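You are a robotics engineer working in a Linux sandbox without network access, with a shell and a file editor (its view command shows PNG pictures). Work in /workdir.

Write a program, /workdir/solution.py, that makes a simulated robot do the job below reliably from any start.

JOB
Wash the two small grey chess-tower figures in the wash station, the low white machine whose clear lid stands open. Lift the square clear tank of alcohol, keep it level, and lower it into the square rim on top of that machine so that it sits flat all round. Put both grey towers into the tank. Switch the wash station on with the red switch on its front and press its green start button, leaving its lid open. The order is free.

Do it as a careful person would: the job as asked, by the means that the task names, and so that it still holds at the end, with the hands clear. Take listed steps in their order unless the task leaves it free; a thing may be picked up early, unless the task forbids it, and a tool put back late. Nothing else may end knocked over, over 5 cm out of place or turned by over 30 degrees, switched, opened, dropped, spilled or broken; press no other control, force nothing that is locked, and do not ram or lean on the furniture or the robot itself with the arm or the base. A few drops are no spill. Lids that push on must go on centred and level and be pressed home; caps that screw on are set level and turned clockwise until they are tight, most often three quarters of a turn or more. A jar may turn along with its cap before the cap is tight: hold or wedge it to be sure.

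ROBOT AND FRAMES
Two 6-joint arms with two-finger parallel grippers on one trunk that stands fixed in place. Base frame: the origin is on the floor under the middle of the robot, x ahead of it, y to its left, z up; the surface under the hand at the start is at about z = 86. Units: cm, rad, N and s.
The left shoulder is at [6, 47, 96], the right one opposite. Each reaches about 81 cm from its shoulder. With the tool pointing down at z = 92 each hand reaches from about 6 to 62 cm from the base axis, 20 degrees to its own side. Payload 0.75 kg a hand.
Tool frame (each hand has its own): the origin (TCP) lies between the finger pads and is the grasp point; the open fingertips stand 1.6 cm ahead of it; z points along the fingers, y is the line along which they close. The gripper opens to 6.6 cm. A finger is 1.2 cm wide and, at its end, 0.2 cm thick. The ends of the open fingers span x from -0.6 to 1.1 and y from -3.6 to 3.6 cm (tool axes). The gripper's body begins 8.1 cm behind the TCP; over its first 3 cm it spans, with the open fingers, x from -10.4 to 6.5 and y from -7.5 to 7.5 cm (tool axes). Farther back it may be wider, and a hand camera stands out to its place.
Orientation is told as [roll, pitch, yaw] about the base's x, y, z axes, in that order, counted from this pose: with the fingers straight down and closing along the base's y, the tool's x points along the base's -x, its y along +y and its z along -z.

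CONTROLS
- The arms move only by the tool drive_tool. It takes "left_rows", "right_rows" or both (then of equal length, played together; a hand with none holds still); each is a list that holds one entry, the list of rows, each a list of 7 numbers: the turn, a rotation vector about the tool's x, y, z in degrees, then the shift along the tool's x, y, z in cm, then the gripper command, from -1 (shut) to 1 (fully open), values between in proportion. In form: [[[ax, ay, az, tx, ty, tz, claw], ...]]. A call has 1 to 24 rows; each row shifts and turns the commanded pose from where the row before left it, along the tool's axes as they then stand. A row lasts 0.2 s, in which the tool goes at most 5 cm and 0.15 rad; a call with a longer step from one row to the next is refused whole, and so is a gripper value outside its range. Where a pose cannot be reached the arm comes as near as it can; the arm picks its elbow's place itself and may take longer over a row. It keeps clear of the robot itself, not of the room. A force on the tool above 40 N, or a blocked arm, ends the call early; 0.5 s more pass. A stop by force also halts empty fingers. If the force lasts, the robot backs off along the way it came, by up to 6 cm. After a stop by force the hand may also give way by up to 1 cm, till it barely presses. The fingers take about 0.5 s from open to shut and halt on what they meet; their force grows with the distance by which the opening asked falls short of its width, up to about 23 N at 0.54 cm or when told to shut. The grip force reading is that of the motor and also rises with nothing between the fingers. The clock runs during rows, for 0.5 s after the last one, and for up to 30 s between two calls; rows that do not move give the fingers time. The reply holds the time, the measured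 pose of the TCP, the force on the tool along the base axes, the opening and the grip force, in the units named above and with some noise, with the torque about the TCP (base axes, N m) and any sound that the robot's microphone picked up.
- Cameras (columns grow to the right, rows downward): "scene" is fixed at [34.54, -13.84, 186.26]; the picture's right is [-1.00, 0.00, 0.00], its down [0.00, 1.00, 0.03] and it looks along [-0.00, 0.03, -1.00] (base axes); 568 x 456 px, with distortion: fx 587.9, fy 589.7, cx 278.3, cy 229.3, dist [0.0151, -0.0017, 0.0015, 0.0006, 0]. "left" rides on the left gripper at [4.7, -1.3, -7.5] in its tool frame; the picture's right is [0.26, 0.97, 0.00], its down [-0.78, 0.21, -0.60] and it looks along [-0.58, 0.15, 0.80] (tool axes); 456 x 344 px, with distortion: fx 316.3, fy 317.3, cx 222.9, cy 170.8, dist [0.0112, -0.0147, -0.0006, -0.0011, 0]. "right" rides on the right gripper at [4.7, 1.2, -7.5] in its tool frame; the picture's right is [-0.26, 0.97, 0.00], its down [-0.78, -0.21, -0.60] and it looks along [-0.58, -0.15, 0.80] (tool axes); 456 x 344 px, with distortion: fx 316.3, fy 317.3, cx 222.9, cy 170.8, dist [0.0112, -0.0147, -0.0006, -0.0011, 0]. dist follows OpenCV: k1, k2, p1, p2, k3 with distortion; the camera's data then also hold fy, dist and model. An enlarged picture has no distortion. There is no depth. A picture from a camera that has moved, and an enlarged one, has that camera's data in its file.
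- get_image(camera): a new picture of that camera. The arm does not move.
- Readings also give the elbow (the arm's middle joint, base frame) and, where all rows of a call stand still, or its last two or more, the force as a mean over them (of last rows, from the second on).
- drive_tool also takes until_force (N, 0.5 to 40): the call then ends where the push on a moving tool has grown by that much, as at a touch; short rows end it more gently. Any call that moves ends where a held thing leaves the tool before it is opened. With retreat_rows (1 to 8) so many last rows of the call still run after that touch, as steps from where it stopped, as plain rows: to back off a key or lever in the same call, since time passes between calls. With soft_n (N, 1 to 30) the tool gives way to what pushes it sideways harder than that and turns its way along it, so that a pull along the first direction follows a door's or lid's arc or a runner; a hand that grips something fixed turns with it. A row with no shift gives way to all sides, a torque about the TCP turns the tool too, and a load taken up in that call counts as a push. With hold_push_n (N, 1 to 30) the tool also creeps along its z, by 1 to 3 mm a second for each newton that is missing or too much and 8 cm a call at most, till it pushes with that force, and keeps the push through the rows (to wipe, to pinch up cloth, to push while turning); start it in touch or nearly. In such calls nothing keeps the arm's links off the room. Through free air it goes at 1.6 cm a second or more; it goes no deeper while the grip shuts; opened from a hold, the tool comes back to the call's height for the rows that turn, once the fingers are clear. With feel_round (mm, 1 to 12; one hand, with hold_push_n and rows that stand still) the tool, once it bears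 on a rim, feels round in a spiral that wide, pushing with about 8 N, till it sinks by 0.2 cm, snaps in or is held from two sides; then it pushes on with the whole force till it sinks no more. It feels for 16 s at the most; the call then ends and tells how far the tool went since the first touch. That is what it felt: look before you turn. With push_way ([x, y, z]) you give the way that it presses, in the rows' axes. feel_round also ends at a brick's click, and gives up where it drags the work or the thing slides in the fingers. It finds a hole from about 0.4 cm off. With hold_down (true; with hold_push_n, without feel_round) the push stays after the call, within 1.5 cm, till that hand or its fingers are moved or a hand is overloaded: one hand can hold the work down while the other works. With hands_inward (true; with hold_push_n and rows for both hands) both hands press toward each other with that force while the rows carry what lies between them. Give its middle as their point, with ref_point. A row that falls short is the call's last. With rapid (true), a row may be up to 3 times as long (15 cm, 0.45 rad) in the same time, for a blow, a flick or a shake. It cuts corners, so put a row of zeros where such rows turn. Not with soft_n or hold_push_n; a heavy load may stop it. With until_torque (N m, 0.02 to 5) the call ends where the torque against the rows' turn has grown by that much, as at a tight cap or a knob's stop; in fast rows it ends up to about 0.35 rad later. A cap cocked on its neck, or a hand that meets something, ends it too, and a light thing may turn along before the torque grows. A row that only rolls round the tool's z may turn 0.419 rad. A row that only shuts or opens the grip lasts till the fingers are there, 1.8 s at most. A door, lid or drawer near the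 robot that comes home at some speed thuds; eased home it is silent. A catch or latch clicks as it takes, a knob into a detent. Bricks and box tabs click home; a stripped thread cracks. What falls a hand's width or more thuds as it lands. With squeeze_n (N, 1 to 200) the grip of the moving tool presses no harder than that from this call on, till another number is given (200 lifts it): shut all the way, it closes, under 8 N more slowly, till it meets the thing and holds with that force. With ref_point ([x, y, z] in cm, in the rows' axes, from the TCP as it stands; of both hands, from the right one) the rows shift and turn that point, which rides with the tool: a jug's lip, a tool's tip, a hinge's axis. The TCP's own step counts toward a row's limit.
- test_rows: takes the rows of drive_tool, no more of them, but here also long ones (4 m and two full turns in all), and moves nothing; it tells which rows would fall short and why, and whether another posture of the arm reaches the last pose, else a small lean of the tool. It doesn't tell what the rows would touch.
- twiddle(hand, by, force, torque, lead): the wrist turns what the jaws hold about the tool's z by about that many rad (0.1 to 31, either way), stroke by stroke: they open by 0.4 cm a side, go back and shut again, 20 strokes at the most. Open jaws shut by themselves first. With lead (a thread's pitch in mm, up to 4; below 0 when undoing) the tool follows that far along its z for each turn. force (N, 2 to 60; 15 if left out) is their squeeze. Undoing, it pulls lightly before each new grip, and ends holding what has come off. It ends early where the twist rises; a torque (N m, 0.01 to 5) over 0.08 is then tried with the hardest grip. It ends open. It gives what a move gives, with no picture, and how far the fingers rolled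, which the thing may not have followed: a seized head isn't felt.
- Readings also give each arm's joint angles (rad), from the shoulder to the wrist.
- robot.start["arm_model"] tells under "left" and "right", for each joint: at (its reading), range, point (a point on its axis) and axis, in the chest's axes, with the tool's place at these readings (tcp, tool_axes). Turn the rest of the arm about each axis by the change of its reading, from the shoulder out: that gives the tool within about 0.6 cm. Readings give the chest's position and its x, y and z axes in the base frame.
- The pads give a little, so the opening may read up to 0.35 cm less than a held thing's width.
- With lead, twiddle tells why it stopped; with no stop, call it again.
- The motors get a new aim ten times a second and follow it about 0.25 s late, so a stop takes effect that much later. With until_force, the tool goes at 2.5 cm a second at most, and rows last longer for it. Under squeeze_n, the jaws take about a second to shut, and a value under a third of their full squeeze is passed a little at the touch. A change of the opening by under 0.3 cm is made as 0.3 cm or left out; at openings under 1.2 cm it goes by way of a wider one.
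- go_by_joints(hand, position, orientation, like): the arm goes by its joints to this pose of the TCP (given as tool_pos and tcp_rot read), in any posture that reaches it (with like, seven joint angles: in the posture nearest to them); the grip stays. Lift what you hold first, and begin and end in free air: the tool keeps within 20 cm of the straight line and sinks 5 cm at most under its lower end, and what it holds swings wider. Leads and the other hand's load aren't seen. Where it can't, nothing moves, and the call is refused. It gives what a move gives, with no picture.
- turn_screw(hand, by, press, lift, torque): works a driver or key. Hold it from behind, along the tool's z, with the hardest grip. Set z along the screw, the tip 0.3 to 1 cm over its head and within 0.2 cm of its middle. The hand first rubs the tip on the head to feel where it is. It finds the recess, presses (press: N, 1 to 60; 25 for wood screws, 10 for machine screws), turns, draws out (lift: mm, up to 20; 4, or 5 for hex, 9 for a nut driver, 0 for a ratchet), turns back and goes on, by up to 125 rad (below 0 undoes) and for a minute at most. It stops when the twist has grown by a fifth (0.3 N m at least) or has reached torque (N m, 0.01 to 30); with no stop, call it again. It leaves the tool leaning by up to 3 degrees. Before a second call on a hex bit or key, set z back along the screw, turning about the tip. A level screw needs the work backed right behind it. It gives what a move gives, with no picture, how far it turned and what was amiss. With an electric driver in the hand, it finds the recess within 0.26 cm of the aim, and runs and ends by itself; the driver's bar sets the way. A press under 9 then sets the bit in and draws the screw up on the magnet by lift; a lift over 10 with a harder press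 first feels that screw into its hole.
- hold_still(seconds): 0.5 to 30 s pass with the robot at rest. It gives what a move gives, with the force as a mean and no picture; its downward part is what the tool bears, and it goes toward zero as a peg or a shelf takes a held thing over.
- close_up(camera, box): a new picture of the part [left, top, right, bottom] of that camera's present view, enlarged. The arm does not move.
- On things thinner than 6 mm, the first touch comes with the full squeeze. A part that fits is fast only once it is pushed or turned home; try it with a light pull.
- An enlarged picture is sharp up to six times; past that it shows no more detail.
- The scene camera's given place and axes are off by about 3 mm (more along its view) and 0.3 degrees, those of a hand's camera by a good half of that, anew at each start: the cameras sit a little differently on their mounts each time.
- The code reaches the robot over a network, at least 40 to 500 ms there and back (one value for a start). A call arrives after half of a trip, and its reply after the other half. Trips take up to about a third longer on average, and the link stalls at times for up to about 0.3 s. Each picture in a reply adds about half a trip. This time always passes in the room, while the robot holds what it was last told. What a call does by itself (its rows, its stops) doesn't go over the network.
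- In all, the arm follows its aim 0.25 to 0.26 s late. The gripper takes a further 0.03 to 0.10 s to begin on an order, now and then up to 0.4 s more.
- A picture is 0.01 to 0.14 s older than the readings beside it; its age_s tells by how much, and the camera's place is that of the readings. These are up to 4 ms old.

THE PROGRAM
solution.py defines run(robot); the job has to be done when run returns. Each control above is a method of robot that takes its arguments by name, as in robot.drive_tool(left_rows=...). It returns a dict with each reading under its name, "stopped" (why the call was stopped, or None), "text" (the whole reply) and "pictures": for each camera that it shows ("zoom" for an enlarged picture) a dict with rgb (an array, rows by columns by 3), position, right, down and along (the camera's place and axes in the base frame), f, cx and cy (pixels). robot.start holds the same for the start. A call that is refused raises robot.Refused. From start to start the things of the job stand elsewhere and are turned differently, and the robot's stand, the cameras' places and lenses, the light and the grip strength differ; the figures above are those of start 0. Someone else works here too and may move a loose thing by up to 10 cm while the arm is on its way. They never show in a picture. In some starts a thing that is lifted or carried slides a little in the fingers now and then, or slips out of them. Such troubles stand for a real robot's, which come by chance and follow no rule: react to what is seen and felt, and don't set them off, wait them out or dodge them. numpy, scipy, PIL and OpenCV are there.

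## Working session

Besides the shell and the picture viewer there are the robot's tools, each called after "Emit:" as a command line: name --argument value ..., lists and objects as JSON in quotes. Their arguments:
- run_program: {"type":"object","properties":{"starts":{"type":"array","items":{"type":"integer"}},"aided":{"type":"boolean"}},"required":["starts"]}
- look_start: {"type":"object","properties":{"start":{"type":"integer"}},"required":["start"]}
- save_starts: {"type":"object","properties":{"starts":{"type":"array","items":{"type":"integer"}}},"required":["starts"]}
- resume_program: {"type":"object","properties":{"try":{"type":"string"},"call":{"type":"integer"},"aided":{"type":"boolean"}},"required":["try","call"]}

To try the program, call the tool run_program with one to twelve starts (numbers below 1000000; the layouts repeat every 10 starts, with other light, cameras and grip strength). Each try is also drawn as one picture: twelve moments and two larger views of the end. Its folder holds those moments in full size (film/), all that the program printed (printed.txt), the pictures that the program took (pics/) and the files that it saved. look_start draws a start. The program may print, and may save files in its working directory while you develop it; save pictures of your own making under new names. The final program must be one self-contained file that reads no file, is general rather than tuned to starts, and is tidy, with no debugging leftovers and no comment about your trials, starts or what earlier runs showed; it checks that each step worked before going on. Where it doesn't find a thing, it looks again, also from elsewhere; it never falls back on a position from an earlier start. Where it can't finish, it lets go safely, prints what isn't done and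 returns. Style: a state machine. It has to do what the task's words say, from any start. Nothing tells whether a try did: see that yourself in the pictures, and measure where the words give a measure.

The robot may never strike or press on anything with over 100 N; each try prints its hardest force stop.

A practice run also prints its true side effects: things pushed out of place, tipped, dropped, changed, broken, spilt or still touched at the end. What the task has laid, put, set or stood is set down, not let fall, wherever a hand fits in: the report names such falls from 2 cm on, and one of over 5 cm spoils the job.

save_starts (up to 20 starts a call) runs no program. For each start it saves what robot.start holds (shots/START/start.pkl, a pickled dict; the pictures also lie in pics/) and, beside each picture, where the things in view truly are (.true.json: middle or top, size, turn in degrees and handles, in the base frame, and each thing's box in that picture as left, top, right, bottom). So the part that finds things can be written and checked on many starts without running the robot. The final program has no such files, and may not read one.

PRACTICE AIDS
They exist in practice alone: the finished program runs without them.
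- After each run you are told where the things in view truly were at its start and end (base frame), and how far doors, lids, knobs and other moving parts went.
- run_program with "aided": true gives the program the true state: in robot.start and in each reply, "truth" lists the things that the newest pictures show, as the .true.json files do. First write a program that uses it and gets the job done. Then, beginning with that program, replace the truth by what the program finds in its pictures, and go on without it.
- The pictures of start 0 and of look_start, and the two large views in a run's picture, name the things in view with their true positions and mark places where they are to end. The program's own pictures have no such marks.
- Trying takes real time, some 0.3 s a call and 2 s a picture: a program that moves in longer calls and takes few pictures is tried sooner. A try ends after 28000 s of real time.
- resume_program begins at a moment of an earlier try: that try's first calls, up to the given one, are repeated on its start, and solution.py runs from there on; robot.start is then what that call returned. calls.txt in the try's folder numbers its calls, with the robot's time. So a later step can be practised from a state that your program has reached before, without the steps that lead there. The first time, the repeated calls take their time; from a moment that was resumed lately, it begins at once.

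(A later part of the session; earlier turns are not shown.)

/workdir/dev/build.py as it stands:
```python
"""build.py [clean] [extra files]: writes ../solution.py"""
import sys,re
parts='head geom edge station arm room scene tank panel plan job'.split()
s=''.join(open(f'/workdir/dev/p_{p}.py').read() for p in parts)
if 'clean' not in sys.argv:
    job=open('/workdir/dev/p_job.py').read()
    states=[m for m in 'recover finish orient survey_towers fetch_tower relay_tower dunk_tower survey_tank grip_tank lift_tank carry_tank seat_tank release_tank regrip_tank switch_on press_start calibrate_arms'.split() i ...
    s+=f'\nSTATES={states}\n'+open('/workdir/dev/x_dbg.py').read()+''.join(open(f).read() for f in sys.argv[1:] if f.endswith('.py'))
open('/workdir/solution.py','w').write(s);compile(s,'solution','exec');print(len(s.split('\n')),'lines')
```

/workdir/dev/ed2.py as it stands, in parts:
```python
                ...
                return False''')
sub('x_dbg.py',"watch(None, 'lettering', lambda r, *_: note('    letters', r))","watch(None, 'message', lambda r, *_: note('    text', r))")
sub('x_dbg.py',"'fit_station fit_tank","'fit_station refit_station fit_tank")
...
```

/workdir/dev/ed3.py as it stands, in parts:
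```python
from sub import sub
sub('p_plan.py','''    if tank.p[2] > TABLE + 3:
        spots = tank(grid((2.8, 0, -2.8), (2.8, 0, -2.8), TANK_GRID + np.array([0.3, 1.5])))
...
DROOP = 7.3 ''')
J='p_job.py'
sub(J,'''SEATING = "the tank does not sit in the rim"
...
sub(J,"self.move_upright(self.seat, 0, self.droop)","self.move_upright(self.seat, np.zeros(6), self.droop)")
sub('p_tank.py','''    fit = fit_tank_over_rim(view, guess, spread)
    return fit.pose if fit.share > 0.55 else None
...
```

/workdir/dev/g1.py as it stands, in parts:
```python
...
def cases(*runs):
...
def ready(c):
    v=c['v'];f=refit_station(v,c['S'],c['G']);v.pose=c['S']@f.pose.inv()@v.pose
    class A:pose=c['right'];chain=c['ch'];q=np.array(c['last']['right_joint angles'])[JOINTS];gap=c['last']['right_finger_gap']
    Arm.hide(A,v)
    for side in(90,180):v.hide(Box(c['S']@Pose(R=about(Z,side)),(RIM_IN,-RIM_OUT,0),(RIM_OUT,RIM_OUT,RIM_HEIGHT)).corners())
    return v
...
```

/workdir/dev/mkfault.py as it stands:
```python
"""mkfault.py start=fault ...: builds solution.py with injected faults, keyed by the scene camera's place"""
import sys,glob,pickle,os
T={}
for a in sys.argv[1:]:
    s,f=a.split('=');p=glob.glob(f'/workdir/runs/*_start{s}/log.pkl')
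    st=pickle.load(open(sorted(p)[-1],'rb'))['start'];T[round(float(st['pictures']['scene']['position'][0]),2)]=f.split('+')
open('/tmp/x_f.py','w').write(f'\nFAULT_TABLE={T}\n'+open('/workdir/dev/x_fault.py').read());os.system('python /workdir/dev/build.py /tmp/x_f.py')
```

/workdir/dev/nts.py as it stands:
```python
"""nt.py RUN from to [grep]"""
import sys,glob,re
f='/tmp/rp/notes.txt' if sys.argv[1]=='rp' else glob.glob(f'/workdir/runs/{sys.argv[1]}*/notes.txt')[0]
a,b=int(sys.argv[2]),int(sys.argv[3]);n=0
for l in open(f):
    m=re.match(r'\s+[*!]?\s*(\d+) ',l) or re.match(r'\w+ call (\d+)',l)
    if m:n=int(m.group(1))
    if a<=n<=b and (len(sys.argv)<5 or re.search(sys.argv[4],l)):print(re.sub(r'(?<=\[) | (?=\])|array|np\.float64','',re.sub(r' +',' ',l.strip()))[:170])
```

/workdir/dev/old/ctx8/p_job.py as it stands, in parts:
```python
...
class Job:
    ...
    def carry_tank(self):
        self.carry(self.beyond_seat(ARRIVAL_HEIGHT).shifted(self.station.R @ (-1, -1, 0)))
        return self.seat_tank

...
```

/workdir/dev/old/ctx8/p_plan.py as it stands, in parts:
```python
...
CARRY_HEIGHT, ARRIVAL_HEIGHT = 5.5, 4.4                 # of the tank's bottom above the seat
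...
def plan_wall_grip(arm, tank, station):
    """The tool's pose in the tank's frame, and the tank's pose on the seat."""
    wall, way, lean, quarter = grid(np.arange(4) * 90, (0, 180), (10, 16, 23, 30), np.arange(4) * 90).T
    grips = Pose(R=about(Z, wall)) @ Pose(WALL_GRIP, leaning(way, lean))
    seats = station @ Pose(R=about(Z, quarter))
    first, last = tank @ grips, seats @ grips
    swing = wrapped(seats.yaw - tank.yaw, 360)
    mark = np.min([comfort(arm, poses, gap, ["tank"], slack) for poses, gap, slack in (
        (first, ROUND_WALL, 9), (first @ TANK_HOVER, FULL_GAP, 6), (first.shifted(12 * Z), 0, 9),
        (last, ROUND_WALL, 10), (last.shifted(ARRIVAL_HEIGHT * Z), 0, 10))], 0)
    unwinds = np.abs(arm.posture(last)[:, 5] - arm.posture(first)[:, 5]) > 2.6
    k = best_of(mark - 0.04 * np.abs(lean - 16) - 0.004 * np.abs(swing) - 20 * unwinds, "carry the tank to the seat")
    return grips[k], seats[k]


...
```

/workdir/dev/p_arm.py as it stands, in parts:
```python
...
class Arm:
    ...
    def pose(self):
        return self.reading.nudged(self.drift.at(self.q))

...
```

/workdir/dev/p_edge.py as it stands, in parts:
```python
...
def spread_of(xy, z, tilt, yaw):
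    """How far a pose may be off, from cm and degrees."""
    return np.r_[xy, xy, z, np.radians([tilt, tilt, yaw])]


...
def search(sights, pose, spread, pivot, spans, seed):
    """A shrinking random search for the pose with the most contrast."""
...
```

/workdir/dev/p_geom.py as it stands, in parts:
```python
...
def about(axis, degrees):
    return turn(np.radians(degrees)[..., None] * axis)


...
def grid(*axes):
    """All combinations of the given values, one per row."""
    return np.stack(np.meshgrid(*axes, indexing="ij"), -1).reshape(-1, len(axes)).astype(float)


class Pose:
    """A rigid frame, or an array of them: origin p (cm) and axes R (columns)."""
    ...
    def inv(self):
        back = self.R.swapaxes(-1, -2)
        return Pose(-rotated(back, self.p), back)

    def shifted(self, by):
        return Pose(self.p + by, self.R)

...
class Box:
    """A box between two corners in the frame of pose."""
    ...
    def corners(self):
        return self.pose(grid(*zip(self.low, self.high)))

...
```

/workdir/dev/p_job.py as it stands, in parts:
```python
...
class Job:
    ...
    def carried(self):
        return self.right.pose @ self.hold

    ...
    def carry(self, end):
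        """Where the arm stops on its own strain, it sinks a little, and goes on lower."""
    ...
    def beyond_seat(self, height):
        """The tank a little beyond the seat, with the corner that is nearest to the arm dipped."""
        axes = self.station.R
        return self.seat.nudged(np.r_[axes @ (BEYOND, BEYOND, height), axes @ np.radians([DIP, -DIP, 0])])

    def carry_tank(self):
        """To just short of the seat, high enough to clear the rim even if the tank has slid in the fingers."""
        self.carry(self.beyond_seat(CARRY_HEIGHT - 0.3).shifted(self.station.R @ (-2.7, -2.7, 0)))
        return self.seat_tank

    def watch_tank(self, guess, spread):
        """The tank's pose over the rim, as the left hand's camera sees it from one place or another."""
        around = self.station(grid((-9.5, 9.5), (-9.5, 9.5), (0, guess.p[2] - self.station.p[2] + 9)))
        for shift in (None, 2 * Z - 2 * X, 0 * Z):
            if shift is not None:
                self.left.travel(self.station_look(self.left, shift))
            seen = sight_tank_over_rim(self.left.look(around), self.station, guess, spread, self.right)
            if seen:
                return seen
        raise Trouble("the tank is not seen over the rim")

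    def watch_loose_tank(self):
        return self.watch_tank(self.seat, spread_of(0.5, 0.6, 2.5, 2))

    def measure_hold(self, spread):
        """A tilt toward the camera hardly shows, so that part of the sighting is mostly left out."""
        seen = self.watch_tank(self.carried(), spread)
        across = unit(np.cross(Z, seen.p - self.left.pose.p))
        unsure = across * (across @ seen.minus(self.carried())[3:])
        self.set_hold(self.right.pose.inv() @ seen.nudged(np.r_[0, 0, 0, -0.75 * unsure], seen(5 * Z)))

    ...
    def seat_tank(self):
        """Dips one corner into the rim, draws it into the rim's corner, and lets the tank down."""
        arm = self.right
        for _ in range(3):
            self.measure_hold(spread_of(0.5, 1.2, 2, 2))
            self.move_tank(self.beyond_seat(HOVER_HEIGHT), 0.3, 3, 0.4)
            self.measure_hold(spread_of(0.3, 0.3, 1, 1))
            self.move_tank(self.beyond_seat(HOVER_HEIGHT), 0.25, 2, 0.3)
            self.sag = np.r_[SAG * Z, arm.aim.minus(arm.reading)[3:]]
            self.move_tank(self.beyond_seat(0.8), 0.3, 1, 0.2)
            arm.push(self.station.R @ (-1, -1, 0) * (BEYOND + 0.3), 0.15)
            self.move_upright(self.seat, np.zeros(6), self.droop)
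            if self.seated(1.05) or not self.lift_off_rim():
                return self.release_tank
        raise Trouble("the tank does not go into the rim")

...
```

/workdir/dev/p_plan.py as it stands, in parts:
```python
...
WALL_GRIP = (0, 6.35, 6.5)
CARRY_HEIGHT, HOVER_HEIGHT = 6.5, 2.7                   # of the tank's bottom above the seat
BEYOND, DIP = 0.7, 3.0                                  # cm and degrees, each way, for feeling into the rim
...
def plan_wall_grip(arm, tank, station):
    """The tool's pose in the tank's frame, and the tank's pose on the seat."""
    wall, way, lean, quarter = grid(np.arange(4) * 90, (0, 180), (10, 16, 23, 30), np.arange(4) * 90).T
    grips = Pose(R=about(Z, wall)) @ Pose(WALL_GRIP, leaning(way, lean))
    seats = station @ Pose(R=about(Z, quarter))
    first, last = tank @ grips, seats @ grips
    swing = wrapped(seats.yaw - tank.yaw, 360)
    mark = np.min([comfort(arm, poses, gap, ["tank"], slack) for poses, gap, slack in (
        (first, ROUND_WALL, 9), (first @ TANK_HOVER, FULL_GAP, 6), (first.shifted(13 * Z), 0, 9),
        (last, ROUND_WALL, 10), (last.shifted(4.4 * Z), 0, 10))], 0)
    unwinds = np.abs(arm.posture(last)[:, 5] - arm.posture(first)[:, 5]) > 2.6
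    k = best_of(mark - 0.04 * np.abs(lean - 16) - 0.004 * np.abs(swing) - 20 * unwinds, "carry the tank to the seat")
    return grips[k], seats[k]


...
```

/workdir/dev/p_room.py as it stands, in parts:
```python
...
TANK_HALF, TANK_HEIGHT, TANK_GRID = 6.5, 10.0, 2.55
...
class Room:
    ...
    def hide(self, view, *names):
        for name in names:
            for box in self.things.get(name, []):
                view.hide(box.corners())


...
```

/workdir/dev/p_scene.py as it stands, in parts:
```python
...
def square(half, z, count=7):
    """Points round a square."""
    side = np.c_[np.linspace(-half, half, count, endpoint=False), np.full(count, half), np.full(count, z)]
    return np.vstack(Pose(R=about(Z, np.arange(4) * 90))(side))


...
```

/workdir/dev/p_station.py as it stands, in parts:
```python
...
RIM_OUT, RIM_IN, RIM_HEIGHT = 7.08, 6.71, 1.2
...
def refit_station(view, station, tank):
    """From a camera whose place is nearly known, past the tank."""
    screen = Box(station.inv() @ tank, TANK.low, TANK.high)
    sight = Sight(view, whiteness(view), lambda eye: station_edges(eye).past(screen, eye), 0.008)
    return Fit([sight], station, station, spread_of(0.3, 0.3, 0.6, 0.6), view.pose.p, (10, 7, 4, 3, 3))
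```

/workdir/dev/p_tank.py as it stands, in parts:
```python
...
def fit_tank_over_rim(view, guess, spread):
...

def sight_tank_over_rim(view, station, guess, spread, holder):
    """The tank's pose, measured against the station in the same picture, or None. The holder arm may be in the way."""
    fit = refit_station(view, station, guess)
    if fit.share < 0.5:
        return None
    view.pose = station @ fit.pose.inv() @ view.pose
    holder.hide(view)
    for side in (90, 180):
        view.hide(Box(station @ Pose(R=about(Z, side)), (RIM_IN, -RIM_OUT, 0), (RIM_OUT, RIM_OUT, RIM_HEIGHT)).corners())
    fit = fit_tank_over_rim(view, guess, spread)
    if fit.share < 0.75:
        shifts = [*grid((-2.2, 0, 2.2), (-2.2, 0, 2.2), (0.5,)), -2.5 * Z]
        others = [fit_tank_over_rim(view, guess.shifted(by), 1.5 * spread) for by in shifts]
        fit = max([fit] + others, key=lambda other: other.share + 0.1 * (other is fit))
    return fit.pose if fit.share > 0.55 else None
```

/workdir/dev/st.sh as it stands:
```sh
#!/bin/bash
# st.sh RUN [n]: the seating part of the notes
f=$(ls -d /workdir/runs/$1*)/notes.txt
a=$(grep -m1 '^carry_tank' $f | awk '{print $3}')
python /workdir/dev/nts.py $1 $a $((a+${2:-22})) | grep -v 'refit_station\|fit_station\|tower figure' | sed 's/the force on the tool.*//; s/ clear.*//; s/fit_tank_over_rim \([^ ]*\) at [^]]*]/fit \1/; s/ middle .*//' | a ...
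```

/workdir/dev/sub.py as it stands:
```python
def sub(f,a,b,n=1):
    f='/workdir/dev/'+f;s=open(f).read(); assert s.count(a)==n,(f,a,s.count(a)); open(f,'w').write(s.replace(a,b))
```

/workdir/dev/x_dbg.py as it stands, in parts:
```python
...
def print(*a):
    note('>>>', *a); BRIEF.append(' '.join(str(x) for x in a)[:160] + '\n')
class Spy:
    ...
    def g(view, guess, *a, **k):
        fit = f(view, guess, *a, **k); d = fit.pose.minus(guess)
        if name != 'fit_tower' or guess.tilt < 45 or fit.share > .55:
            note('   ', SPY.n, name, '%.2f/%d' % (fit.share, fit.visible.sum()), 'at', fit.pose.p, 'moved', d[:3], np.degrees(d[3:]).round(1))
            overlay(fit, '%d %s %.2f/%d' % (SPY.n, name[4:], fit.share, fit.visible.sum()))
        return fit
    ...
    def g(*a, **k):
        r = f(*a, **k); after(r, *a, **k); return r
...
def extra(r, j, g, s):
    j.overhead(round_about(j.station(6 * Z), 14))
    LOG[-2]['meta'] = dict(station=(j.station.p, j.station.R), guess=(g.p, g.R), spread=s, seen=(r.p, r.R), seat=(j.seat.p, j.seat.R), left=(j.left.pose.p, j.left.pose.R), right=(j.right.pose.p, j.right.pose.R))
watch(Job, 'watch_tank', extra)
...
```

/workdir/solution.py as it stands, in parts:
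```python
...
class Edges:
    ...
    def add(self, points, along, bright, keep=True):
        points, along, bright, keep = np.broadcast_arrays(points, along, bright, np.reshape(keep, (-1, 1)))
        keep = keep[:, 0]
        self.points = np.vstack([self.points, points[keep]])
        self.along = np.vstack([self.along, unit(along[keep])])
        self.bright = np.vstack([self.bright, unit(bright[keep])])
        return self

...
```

```bash
cd /workdir/dev; python - <<'E'
from sub import sub
J='p_job.py'
sub('p_plan.py',"CARRY_HEIGHT, HOVER_HEIGHT = 6.5, 2.7                   # of the tank's bottom above the seat",
"CARRY_HEIGHT, ARRIVAL_HEIGHT, HOVER_HEIGHT = 6.2, 4.4, 2.7      # of the tank's bottom above the seat")
sub('p_plan.py',"last.shifted(4.4 * Z)","last.shifted(ARRIVAL_HEIGHT * Z)")
sub(J,'''        """To just short of the seat, high enough to clear the rim even if the tank has slid in the fingers."""
        self.carry(self.beyond_seat(CARRY_HEIGHT - 0.3).shifted(self.station.R @ (-2.7, -2.7, 0)))
''','''        self.carry(self.beyond_seat(ARRIVAL_HEIGHT).shifted(self.station.R @ (-1, -1, 0)))
''')
sub(J,"self.measure_hold(spread_of(0.5, 1.2, 2, 2))","self.measure_hold(spread_of(0.5, 1.0, 2, 2), (0, 2.5))")
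sub(J,"self.measure_hold(spread_of(0.3, 0.3, 1, 1))","self.measure_hold(spread_of(0.3, 0.3, 1, 1), (0,))")
sub(J,'''    def measure_hold(self, spread):
        """A tilt toward the camera hardly shows, so that part of the sighting is mostly left out."""
        seen = self.watch_tank(self.carried(), spread)
''','''    def measure_hold(self, spread, slides):
        """How the tank hangs in the fingers, where it may have slid down by about one of the slides.
        A tilt toward the camera hardly shows, so that part of the sighting is mostly left out."""
        seen = self.watch_tank([self.carried().shifted(-slide * Z) for slide in slides], spread)
''')
sub(J,"def watch_tank(self, guess, spread):","def watch_tank(self, guesses, spread):")
sub(J,"(0, guess.p[2] - self.station.p[2] + 9)","(0, guesses[0].p[2] - self.station.p[2] + 9)")
sub(J,"self.station, guess, spread, self.right)","self.station, guesses, spread, self.right)")
sub(J,"self.watch_tank(self.seat, spread_of(0.5, 0.6, 2.5, 2))","self.watch_tank([self.seat], spread_of(0.5, 0.6, 2.5, 2))")
a=open('p_tank.py').read();i=a.index('def sight_tank_over_rim')
open('p_tank.py','w').write(a[:i]+'''def sight_tank_over_rim(view, station, guesses, spread, holder):
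    """The tank's pose, measured against the station in the same picture, or None. The holder arm may be in the way."""
    fit = refit_station(view, station, guesses[0])
    if fit.share < 0.5:
        return None
    view.pose = station @ fit.pose.inv() @ view.pose
    holder.hide(view)
    for side in (90, 180):
        view.hide(Box(station @ Pose(R=about(Z, side)), (RIM_IN, -RIM_OUT, 0), (RIM_OUT, RIM_OUT, RIM_HEIGHT)).corners())
    best = max((fit_tank_over_rim(view, guess, spread) for guess in guesses), key=lambda fit: fit.hit.sum())
    if best.share < 0.75:
        shifts = grid((-2.2, 0, 2.2), (-2.2, 0, 2.2), (0,))
        fits = [fit_tank_over_rim(view, guesses[-1].shifted(by), 1.5 * spread) for by in shifts]
        best = max([best] + fits, key=lambda fit: fit.hit.sum() + 10 * (fit is best))
    return best.pose if best.share > 0.55 else None
''')
sub('x_dbg.py',"guess=(g.p, g.R)","guess=(g[0].p, g[0].R)")
E
cat > i6.py <<'E'
from g1 import *
from multiprocessing import Pool
def one(run):
  out=[]
  for k,c in enumerate(cases(run)):
    if np.linalg.norm(c['G'].p-c['seat'].p)>.01:continue
    v=ready(c);sp=spread_of(.5,.6,2.5,2);best=fit_tank_over_rim(v,c['G'],sp);s='%.2f/%d'%(best.share,best.hit.sum())
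    if best.share<.75:
        fits=[fit_tank_over_rim(v,c['G'].shifted(by),1.5*sp) for by in grid((-2.2,0,2.2),(-2.2,0,2.2),(0,))]
        best=max([best]+fits,key=lambda f:f.hit.sum()+10*(f is best));s+=' wide %.2f/%d'%(best.share,best.hit.sum())
    off=c['seat'].inv()@best.pose
    out.append('%s %s err %.1f xy %.2f top %.2f true z %.1f'%(c['name'],s,np.linalg.norm(best.pose(5*Z)-c['mid']),np.abs(off.p[:2]).max(),off(square(TANK_HALF,0,1))[:,2].max(),c['mid'][2]-97))
  return out
runs=[d.split('/')[-1] for p in sys.argv[1:] for d in sorted(glob.glob(f'/workdir/runs/{p}*'))]
with Pool(2) as P:R=sum(P.map(one,runs),[])
good=[r for r in R if r.endswith((' 0.0','-0.0',' 0.1'))]
import re
print(len(good),'seated: max xy',max(float(re.search('xy (\S+)',r)[1]) for r in good),'top',sorted(float(re.search('top (\S+)',r)[1]) for r in good)[-6:],'wide',sum('wide' in r for r in good))
print('\n'.join(r for r in R if r not in good))
E
OMP_NUM_THREADS=1 OPENBLAS_NUM_THREADS=1 python i6.py 017 018 019 020 021 022
```

```text
42 seated: max xy 0.43 top [0.25, 0.25, 0.25, 0.28, 0.28, 0.34] wide 0
017_0:121 0.94/60 err 0.0 xy 0.20 top 0.47 true z 0.2
017_6:128 0.97/63 err 0.1 xy 0.18 top 0.35 true z 0.2
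018_2:126 0.96/73 err 0.2 xy 0.25 top 0.43 true z 0.2
019_16:110 1.00/65 err 0.0 xy 0.18 top 0.44 true z 0.2
019_20:117 0.96/65 err 0.1 xy 0.25 top 0.46 true z 0.2
019_21:108 0.94/62 err 0.1 xy 0.25 top 0.67 true z 0.3
019_25:122 0.97/61 err 0.1 xy 0.19 top 0.41 true z 0.2
020_13:133 0.99/70 err 0.0 xy 1.20 top 1.90 true z 1.2
020_13:147 0.55/46 wide 0.86/100 err 0.1 xy 2.76 top 1.38 true z 1.2
020_13:162 0.55/48 wide 0.78/102 err 0.1 xy 3.22 top 1.32 true z 1.2
020_13:167 0.51/43 wide 0.85/112 err 0.2 xy 2.85 top 1.62 true z 1.2
020_13:184 0.65/71 wide 0.79/106 err 0.3 xy 3.70 top 1.73 true z 1.2
020_14:121 1.00/77 err 0.1 xy 1.01 top 1.13 true z 0.7
020_14:127 0.99/86 err 0.2 xy 1.04 top 1.15 true z 0.6
020_14:131 0.99/86 err 0.2 xy 1.05 top 1.15 true z 0.6
020_14:153 0.97/77 err 0.2 xy 0.29 top 0.74 true z 0.4
020_20:166 0.94/61 err 0.1 xy 0.18 top 1.18 true z 0.6
021_13:138 0.96/72 err 0.2 xy 0.64 top 1.18 true z 0.6
021_14:120 1.00/76 err 0.2 xy 1.39 top 1.30 true z 0.6
021_14:126 0.99/87 err 0.1 xy 1.37 top 1.27 true z 0.6
021_14:130 0.99/87 err 0.2 xy 1.05 top 1.28 true z 0.6
021_20:142 0.95/70 err 0.0 xy 1.43 top 2.31 true z 1.2
021_20:150 0.99/85 err 0.1 xy 1.38 top 1.27 true z 0.6
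021_20:154 0.99/85 err 0.1 xy 1.41 top 1.26 true z 0.6
021_20:172 0.97/64 err 0.1 xy 0.17 top 0.77 true z 0.3
022_16:126 1.00/76 err 0.1 xy 0.17 top 0.64 true z 0.3
022_18:139 0.59/54 wide 0.59/54 err 0.6 xy 0.90 top 1.99 true z 1.5
022_18:157 0.87/54 err 0.3 xy 0.08 top 0.74 true z 0.6
022_18:163 0.99/88 err 0.0 xy 0.05 top 1.24 true z 0.6
022_18:167 0.97/85 err 0.0 xy 0.03 top 1.24 true z 0.6
022_25:150 0.97/58 err 0.3 xy 0.25 top 1.46 true z 1.1
022_9:131 0.97/73 err 0.1 xy 0.28 top 1.20 true z 0.6
022_9:140 0.95/83 err 0.1 xy 0.35 top 1.19 true z 0.6
022_9:144 0.99/87 err 0.1 xy 0.36 top 1.18 true z 0.6/workdir/dev/i6.py:18: SyntaxWarning: invalid escape sequence '\S'
  print(len(good),'seated: max xy',max(float(re.search('xy (\S+)',r)[1]) for r in good),'top',sorted(float(re.search('top (\S+)',r)[1]) for r in good)[-6:],'wide',sum('wide' in r for r in good))
/workdir/dev/i6.py:18: SyntaxWarning: invalid escape sequence '\S'
  print(len(good),'seated: max xy',max(float(re.search('xy (\S+)',r)[1]) for r in good),'top',sorted(float(re.search('top (\S+)',r)[1]) for r in good)[-6:],'wide',sum('wide' in r for r in good))
```

```bash
cd /workdir/dev; python mkfault.py 25=shallow2.4 9=shallow2.8 3=shallow2.6 2>&1 || true; ls ../runs/*start3/log.pkl
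```

```text
1891 lines
../runs/015_start3/log.pkl
../runs/016_start3/log.pkl
```

Emit:
run_program --starts '[25,9,3]' --aided true

```text
start 25: the program ran to its end; ended at 314 s after 155 calls; force stops 0; side effects: none; picture: runs/023_start25/film.png
truly, at the start (base frame, cm): wash tank middle [42.0, -29.0, 91.0], turned -180.0 degrees; wash station tank seat top [46.0, -8.0, 92.0], turned -90.0 degrees; sticky tower figure middle [32.1, 10.8, 88.6], turned 142.0 degrees; washed tower figure middle [50.3, 10.4, 88.6], turned -18.0 degrees; wash station power switch middle [34.4, 0.4, 89.1], slid to 0.0 (shut 0.0, open 1.4); wash station start button middle [34.8, -15.9, 89.1], slid to -0.0 (shut 0.0, open 0.3); uv chamber start button middle [34.1, 21.6, 89.1], slid to -0.0 (shut 0.0, open 0.3); uv chamber lid middle [44.8, 30.0, 101.7], turned to -0.0 degrees (shut 0.0, open 92.0); wash station middle [46.0, -8.0, 89.6], turned -90.0 degrees; resin printer power switch middle [34.1, -42.1, 89.1], slid to 0.0 (shut 0.0, open 1.4); resin printer lid middle [45.9, -50.5, 108.3], turned to -0.0 degrees (shut 0.0, open 92.0); uv chamber middle [45.0, 30.0, 96.0], turned -90.0 degrees; wash station lid middle [63.8, -8.0, 102.9], turned to 92.0 degrees (shut 0.0, open 92.0); uv chamber power switch middle [33.6, 38.9, 89.1], slid to 0.0 (shut 0.0, open 1.4); resin printer middle [46.0, -55.0, 101.0], turned -90.0 degrees
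truly, at the end (base frame, cm): wash tank middle [45.8, -8.2, 97.0], turned -90.0 degrees; sticky tower figure middle [45.8, -5.5, 97.2], turned 56.0 degrees; washed tower figure middle [46.0, -10.7, 97.2], turned -15.0 degrees; wash station power switch middle [34.4, -1.0, 89.1], slid to 1.4 (shut 0.0, open 1.4); wash station start button middle [34.8, -15.9, 89.1], slid to -0.0 (shut 0.0, open 0.3); uv chamber power switch middle [33.6, 38.9, 89.1], slid to 0.0 (shut 0.0, open 1.4); resin printer power switch middle [34.1, -42.1, 89.1], slid to 0.0 (shut 0.0, open 1.4); uv chamber lid middle [44.8, 30.0, 101.7], turned to -0.0 degrees (shut 0.0, open 92.0); resin printer lid middle [45.9, -50.5, 108.3], turned to -0.0 degrees (shut 0.0, open 92.0); uv chamber start button middle [34.1, 21.6, 89.1], slid to -0.0 (shut 0.0, open 0.3); uv chamber middle [45.0, 30.0, 96.0], turned -90.0 degrees; resin printer middle [46.0, -55.0, 101.0], turned -90.0 degrees; resin printer print button middle [34.6, -67.4, 89.1], slid to -0.0 (shut 0.0, open 0.3); wash station middle [46.0, -8.0, 89.6], turned -90.0 degrees
truly, parts that move: wash station power switch slides from 0 (shut) to 14 (open) mm: 0 at the start, 0 to 14 on the way, 14 at the end; wash station start button slides from 0 (shut) to 3 (open) mm: -0 at the start, -0 to 3 on the way, -0 at the end; uv chamber start button slides from 0 (shut) to 3 (open) mm: -0 at the start, -0 to -0 on the way, -0 at the end; uv chamber lid turns from 0 (shut) to 92 (open) degrees: -0 at the start, -0 to -0 on the way, -0 at the end; resin printer power switch slides from 0 (shut) to 14 (open) mm: 0 at the start, 0 to 0 on the way, 0 at the end; resin printer lid turns from 0 (shut) to 92 (open) degrees: -0 at the start, -0 to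 -0 on the way, -0 at the end; wash station lid turns from 0 (shut) to 92 (open) degrees: 92 at the start, 92 to 92 on the way, 92 at the end; uv chamber power switch slides from 0 (shut) to 14 (open) mm: 0 at the start, 0 to 0 on the way, 0 at the end
faults ['shallow2.4']
injected shallow2.4
The job is done.
t 314.0 calls 155 pics 52 cpu 58

start 9: the program ran to its end; ended at 324 s after 181 calls; force stops 0; side effects: none; picture: runs/023_start9/film.png
truly, at the start (base frame, cm): wash tank middle [47.0, -34.0, 91.0], turned 180.0 degrees; wash station tank seat top [51.0, -13.0, 92.0], turned -90.0 degrees; sticky tower figure middle [44.7, 10.4, 88.6], turned 75.0 degrees; washed tower figure middle [51.5, 2.5, 88.6], turned -69.0 degrees; wash station power switch middle [39.4, -4.6, 89.1], slid to 0.0 (shut 0.0, open 1.4); wash station start button middle [39.8, -20.9, 89.1], slid to -0.0 (shut 0.0, open 0.3); uv chamber power switch middle [38.7, 33.9, 89.1], slid to 0.0 (shut 0.0, open 1.4); uv chamber lid middle [49.9, 25.0, 101.7], turned to -0.0 degrees (shut 0.0, open 92.0); model car body middle [36.0, 70.0, 88.0], turned -90.0 degrees; wash station middle [51.0, -13.0, 89.6], turned -90.0 degrees; resin printer power switch middle [39.1, -47.1, 89.1], slid to 0.0 (shut 0.0, open 1.4); uv chamber middle [50.0, 25.0, 96.0], turned -90.0 degrees; model car body middle [47.0, 70.0, 88.0], turned -90.0 degrees; resin printer lid middle [50.9, -55.5, 108.3], turned to -0.0 degrees (shut 0.0, open 92.0); uv chamber start button middle [39.1, 16.6, 89.1], slid to -0.0 (shut 0.0, open 0.3); wash station lid middle [68.8, -13.0, 102.9], turned to 92.0 degrees (shut 0.0, open 92.0)
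truly, at the end (base frame, cm): wash tank middle [50.8, -13.2, 97.0], turned -90.0 degrees; sticky tower figure middle [51.1, -15.9, 97.2], turned 35.0 degrees; washed tower figure middle [51.2, -11.0, 97.2], turned -120.0 degrees; wash station power switch middle [39.4, -6.0, 89.1], slid to 1.4 (shut 0.0, open 1.4); wash station start button middle [39.8, -20.9, 89.1], slid to -0.0 (shut 0.0, open 0.3); uv chamber power switch middle [38.7, 33.9, 89.1], slid to 0.0 (shut 0.0, open 1.4); resin printer power switch middle [39.1, -47.1, 89.1], slid to 0.0 (shut 0.0, open 1.4); uv chamber lid middle [49.9, 25.0, 101.7], turned to -0.0 degrees (shut 0.0, open 92.0); uv chamber start button middle [39.1, 16.6, 89.1], slid to -0.0 (shut 0.0, open 0.3); uv chamber turntable middle [49.0, 25.0, 92.5], turned to -0.0 degrees (shut 0.0, open 360.0); resin printer lid middle [50.9, -55.5, 108.3], turned to -0.0 degrees (shut 0.0, open 92.0); uv chamber middle [50.0, 25.0, 96.0], turned -90.0 degrees; model car body middle [36.0, 70.0, 88.0], turned -90.0 degrees; resin printer middle [51.0, -60.0, 101.0], turned -90.0 degrees
truly, parts that move: wash station power switch slides from 0 (shut) to 14 (open) mm: 0 at the start, 0 to 14 on the way, 14 at the end; wash station start button slides from 0 (shut) to 3 (open) mm: -0 at the start, -0 to 3 on the way, -0 at the end; uv chamber power switch slides from 0 (shut) to 14 (open) mm: 0 at the start, 0 to 0 on the way, 0 at the end; uv chamber lid turns from 0 (shut) to 92 (open) degrees: -0 at the start, -0 to -0 on the way, -0 at the end; resin printer power switch slides from 0 (shut) to 14 (open) mm: 0 at the start, 0 to 0 on the way, 0 at the end; resin printer lid turns from 0 (shut) to 92 (open) degrees: -0 at the start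, -0 to -0 on the way, -0 at the end; uv chamber start button slides from 0 (shut) to 3 (open) mm: -0 at the start, -0 to -0 on the way, -0 at the end; wash station lid turns from 0 (shut) to 92 (open) degrees: 92 at the start, 92 to 92 on the way, 92 at the end
faults ['shallow2.8']
fetch_tower: the tower is not where it was
injected shallow2.8
The job is done.
t 323.8 calls 181 pics 57 cpu 80

start 3: the program ran to its end; ended at 260 s after 147 calls; force stops 0; side effects: none; picture: runs/023_start3/film.png
truly, at the start (base frame, cm): wash tank middle [42.0, -24.0, 91.0], turned 180.0 degrees; wash station tank seat top [46.0, -3.0, 92.0], turned -90.0 degrees; sticky tower figure middle [30.2, 4.6, 88.6], turned -42.0 degrees; washed tower figure middle [41.9, 11.9, 88.6], turned 66.0 degrees; wash station power switch middle [34.4, 5.4, 89.1], slid to 0.0 (shut 0.0, open 1.4); wash station start button middle [34.8, -10.9, 89.1], slid to -0.0 (shut 0.0, open 0.3); uv chamber start button middle [34.1, 26.6, 89.1], slid to -0.0 (shut 0.0, open 0.3); resin printer lid middle [45.9, -45.5, 108.3], turned to -0.0 degrees (shut 0.0, open 92.0); uv chamber lid middle [44.9, 35.0, 101.7], turned to -0.0 degrees (shut 0.0, open 92.0); wash station middle [46.0, -3.0, 89.6], turned -90.0 degrees; resin printer power switch middle [34.1, -37.1, 89.1], slid to 0.0 (shut 0.0, open 1.4); uv chamber middle [45.0, 35.0, 96.0], turned -90.0 degrees; wash station lid middle [63.8, -3.0, 102.9], turned to 92.0 degrees (shut 0.0, open 92.0); resin printer middle [46.0, -50.0, 101.0], turned -90.0 degrees
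truly, at the end (base frame, cm): wash tank middle [45.8, -3.2, 97.0], turned -90.0 degrees; wash station tank seat top [46.0, -3.0, 92.0], turned -90.0 degrees; sticky tower figure middle [46.7, -4.9, 97.2], turned 45.0 degrees; washed tower figure middle [46.5, -0.4, 97.2], turned -169.0 degrees; wash station power switch middle [34.4, 4.0, 89.1], slid to 1.4 (shut 0.0, open 1.4); wash station start button middle [34.8, -10.9, 89.1], slid to -0.0 (shut 0.0, open 0.3); resin printer power switch middle [34.1, -37.1, 89.1], slid to 0.0 (shut 0.0, open 1.4); uv chamber lid middle [44.9, 35.0, 101.7], turned to -0.0 degrees (shut 0.0, open 92.0); resin printer lid middle [45.9, -45.5, 108.3], turned to -0.0 degrees (shut 0.0, open 92.0); uv chamber start button middle [34.1, 26.6, 89.1], slid to -0.0 (shut 0.0, open 0.3); uv chamber middle [45.0, 35.0, 96.0], turned -90.0 degrees; resin printer middle [46.0, -50.0, 101.0], turned -90.0 degrees
truly, parts that move: wash station power switch slides from 0 (shut) to 14 (open) mm: 0 at the start, 0 to 14 on the way, 14 at the end; wash station start button slides from 0 (shut) to 3 (open) mm: -0 at the start, -0 to 3 on the way, -0 at the end; uv chamber start button slides from 0 (shut) to 3 (open) mm: -0 at the start, -0 to -0 on the way, -0 at the end; resin printer lid turns from 0 (shut) to 92 (open) degrees: -0 at the start, -0 to -0 on the way, -0 at the end; uv chamber lid turns from 0 (shut) to 92 (open) degrees: -0 at the start, -0 to -0 on the way, -0 at the end; resin printer power switch slides from 0 (shut) to 14 (open) mm: 0 at the start, 0 to 0 on the way, 0 at the end; wash station lid turns from 0 (shut) to 92 (open) degrees: 92 at the start, 92 to 92 on the way, 92 at the end; resin bench middle chest top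 drawer slides from 0 (shut) to 400 (open) mm: 0 at the start, 0 to 0 on the way, 0 at the end
faults ['shallow2.6']
fetch_tower: the tower is not where it was
injected shallow2.6
The job is done.
t 260.3 calls 147 pics 46 cpu 32
```

```bash
cd /workdir/dev; mkdir -p old/ctx8b; cp p_*.py old/ctx8b/; awk 'length>120{print FILENAME":"FNR": "$0}' p_*.py; python build.py clean; python - <<'E'
import ast,re
s=open('/workdir/solution.py').read();t=ast.parse(s)
names=set()
for n in ast.walk(t):
    if isinstance(n,(ast.FunctionDef,ast.ClassDef)):names.add(n.name)
    if isinstance(n,ast.Name) and isinstance(n.ctx,ast.Store):names.add(n.id)
    if isinstance(n,ast.Attribute) and isinstance(n.ctx,ast.Store):names.add(n.attr)
    if isinstance(n,ast.arg):names.add(n.arg)
loads={n.id for n in ast.walk(t) if isinstance(n,ast.Name) and isinstance(n.ctx,ast.Load)}|{n.attr for n in ast.walk(t) if isinstance(n,ast.Attribute) and isinstance(n.ctx,ast.Load)}
print('unused',sorted(names-loads))
import builtins
print('undefined',sorted({n.id for n in ast.walk(t) if isinstance(n,ast.Name)}-names-set(dir(builtins))))
E
```

```text
p_arm.py:141:         self.weights = np.linalg.solve(np.vstack(self.kinship(postures)) + block_diag(*self.doubts), np.hstack(self.errors))
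p_job.py:465:                 self.move_tank(self.carried().shifted(max(self.seat.p[2] + 3.5 - self.carried().p[2], 0) * Z), 0.5, 2, 0.4)
p_job.py:500:         self.right.travel(self.right.looking(self.station((-32, 0, 10)), self.station((-PANEL_FRONT, 0, -2.9)), (210, 68)))
p_job.py:520:             stroke = [panel @ Pose(place - y * Y, AT_PANEL) for y in np.linspace(0, 3.6 + 0.3 * self.failures[self.part], 7)]
p_panel.py:27:     return outline([Pose(BUTTON_FACE, about(Y, 90))(np.vstack([ring(BUTTON_RADIUS, 0), ring(BUTTON_RADIUS, 0.7)]))], eye, 30)
p_plan.py:45:             heading, lean, bank = grid(along + grid((0, 180), (-12, 0, 12)).sum(1), np.clip(leans, -10, 30), (0, -15, 15)).T
p_plan.py:49:         mark -= 0.02 * np.abs(lean - 5) + 0.06 * np.abs(bank) + 3 * np.abs(poses.R[:, :, 1] @ tower.R[:, 2]) * (tower.tilt > 45)
p_scene.py:9: PRINTER, CHAMBER = (Box(Pose(), (-MACHINE_HALF, -MACHINE_HALF, 0.5), (MACHINE_HALF, MACHINE_HALF, top)) for top in (30, 20))
p_scene.py:170:                     spread, guess(2.5 * Z), cm * np.array([1.0, 0.5, 0.25, 0.12]), cm * np.array([0.25, 0.17, 0.17]), 0.75, 2)
p_tank.py:68:         view.hide(Box(station @ Pose(R=about(Z, side)), (RIM_IN, -RIM_OUT, 0), (RIM_OUT, RIM_OUT, RIM_HEIGHT)).corners())
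1747 lines
unused ['_', '__call__', '__getitem__', '__init__', '__matmul__', 'on_plane']
undefined ['Counter', 'Rotation', 'block_diag', 'cv2', 'np', 'trouble']
```

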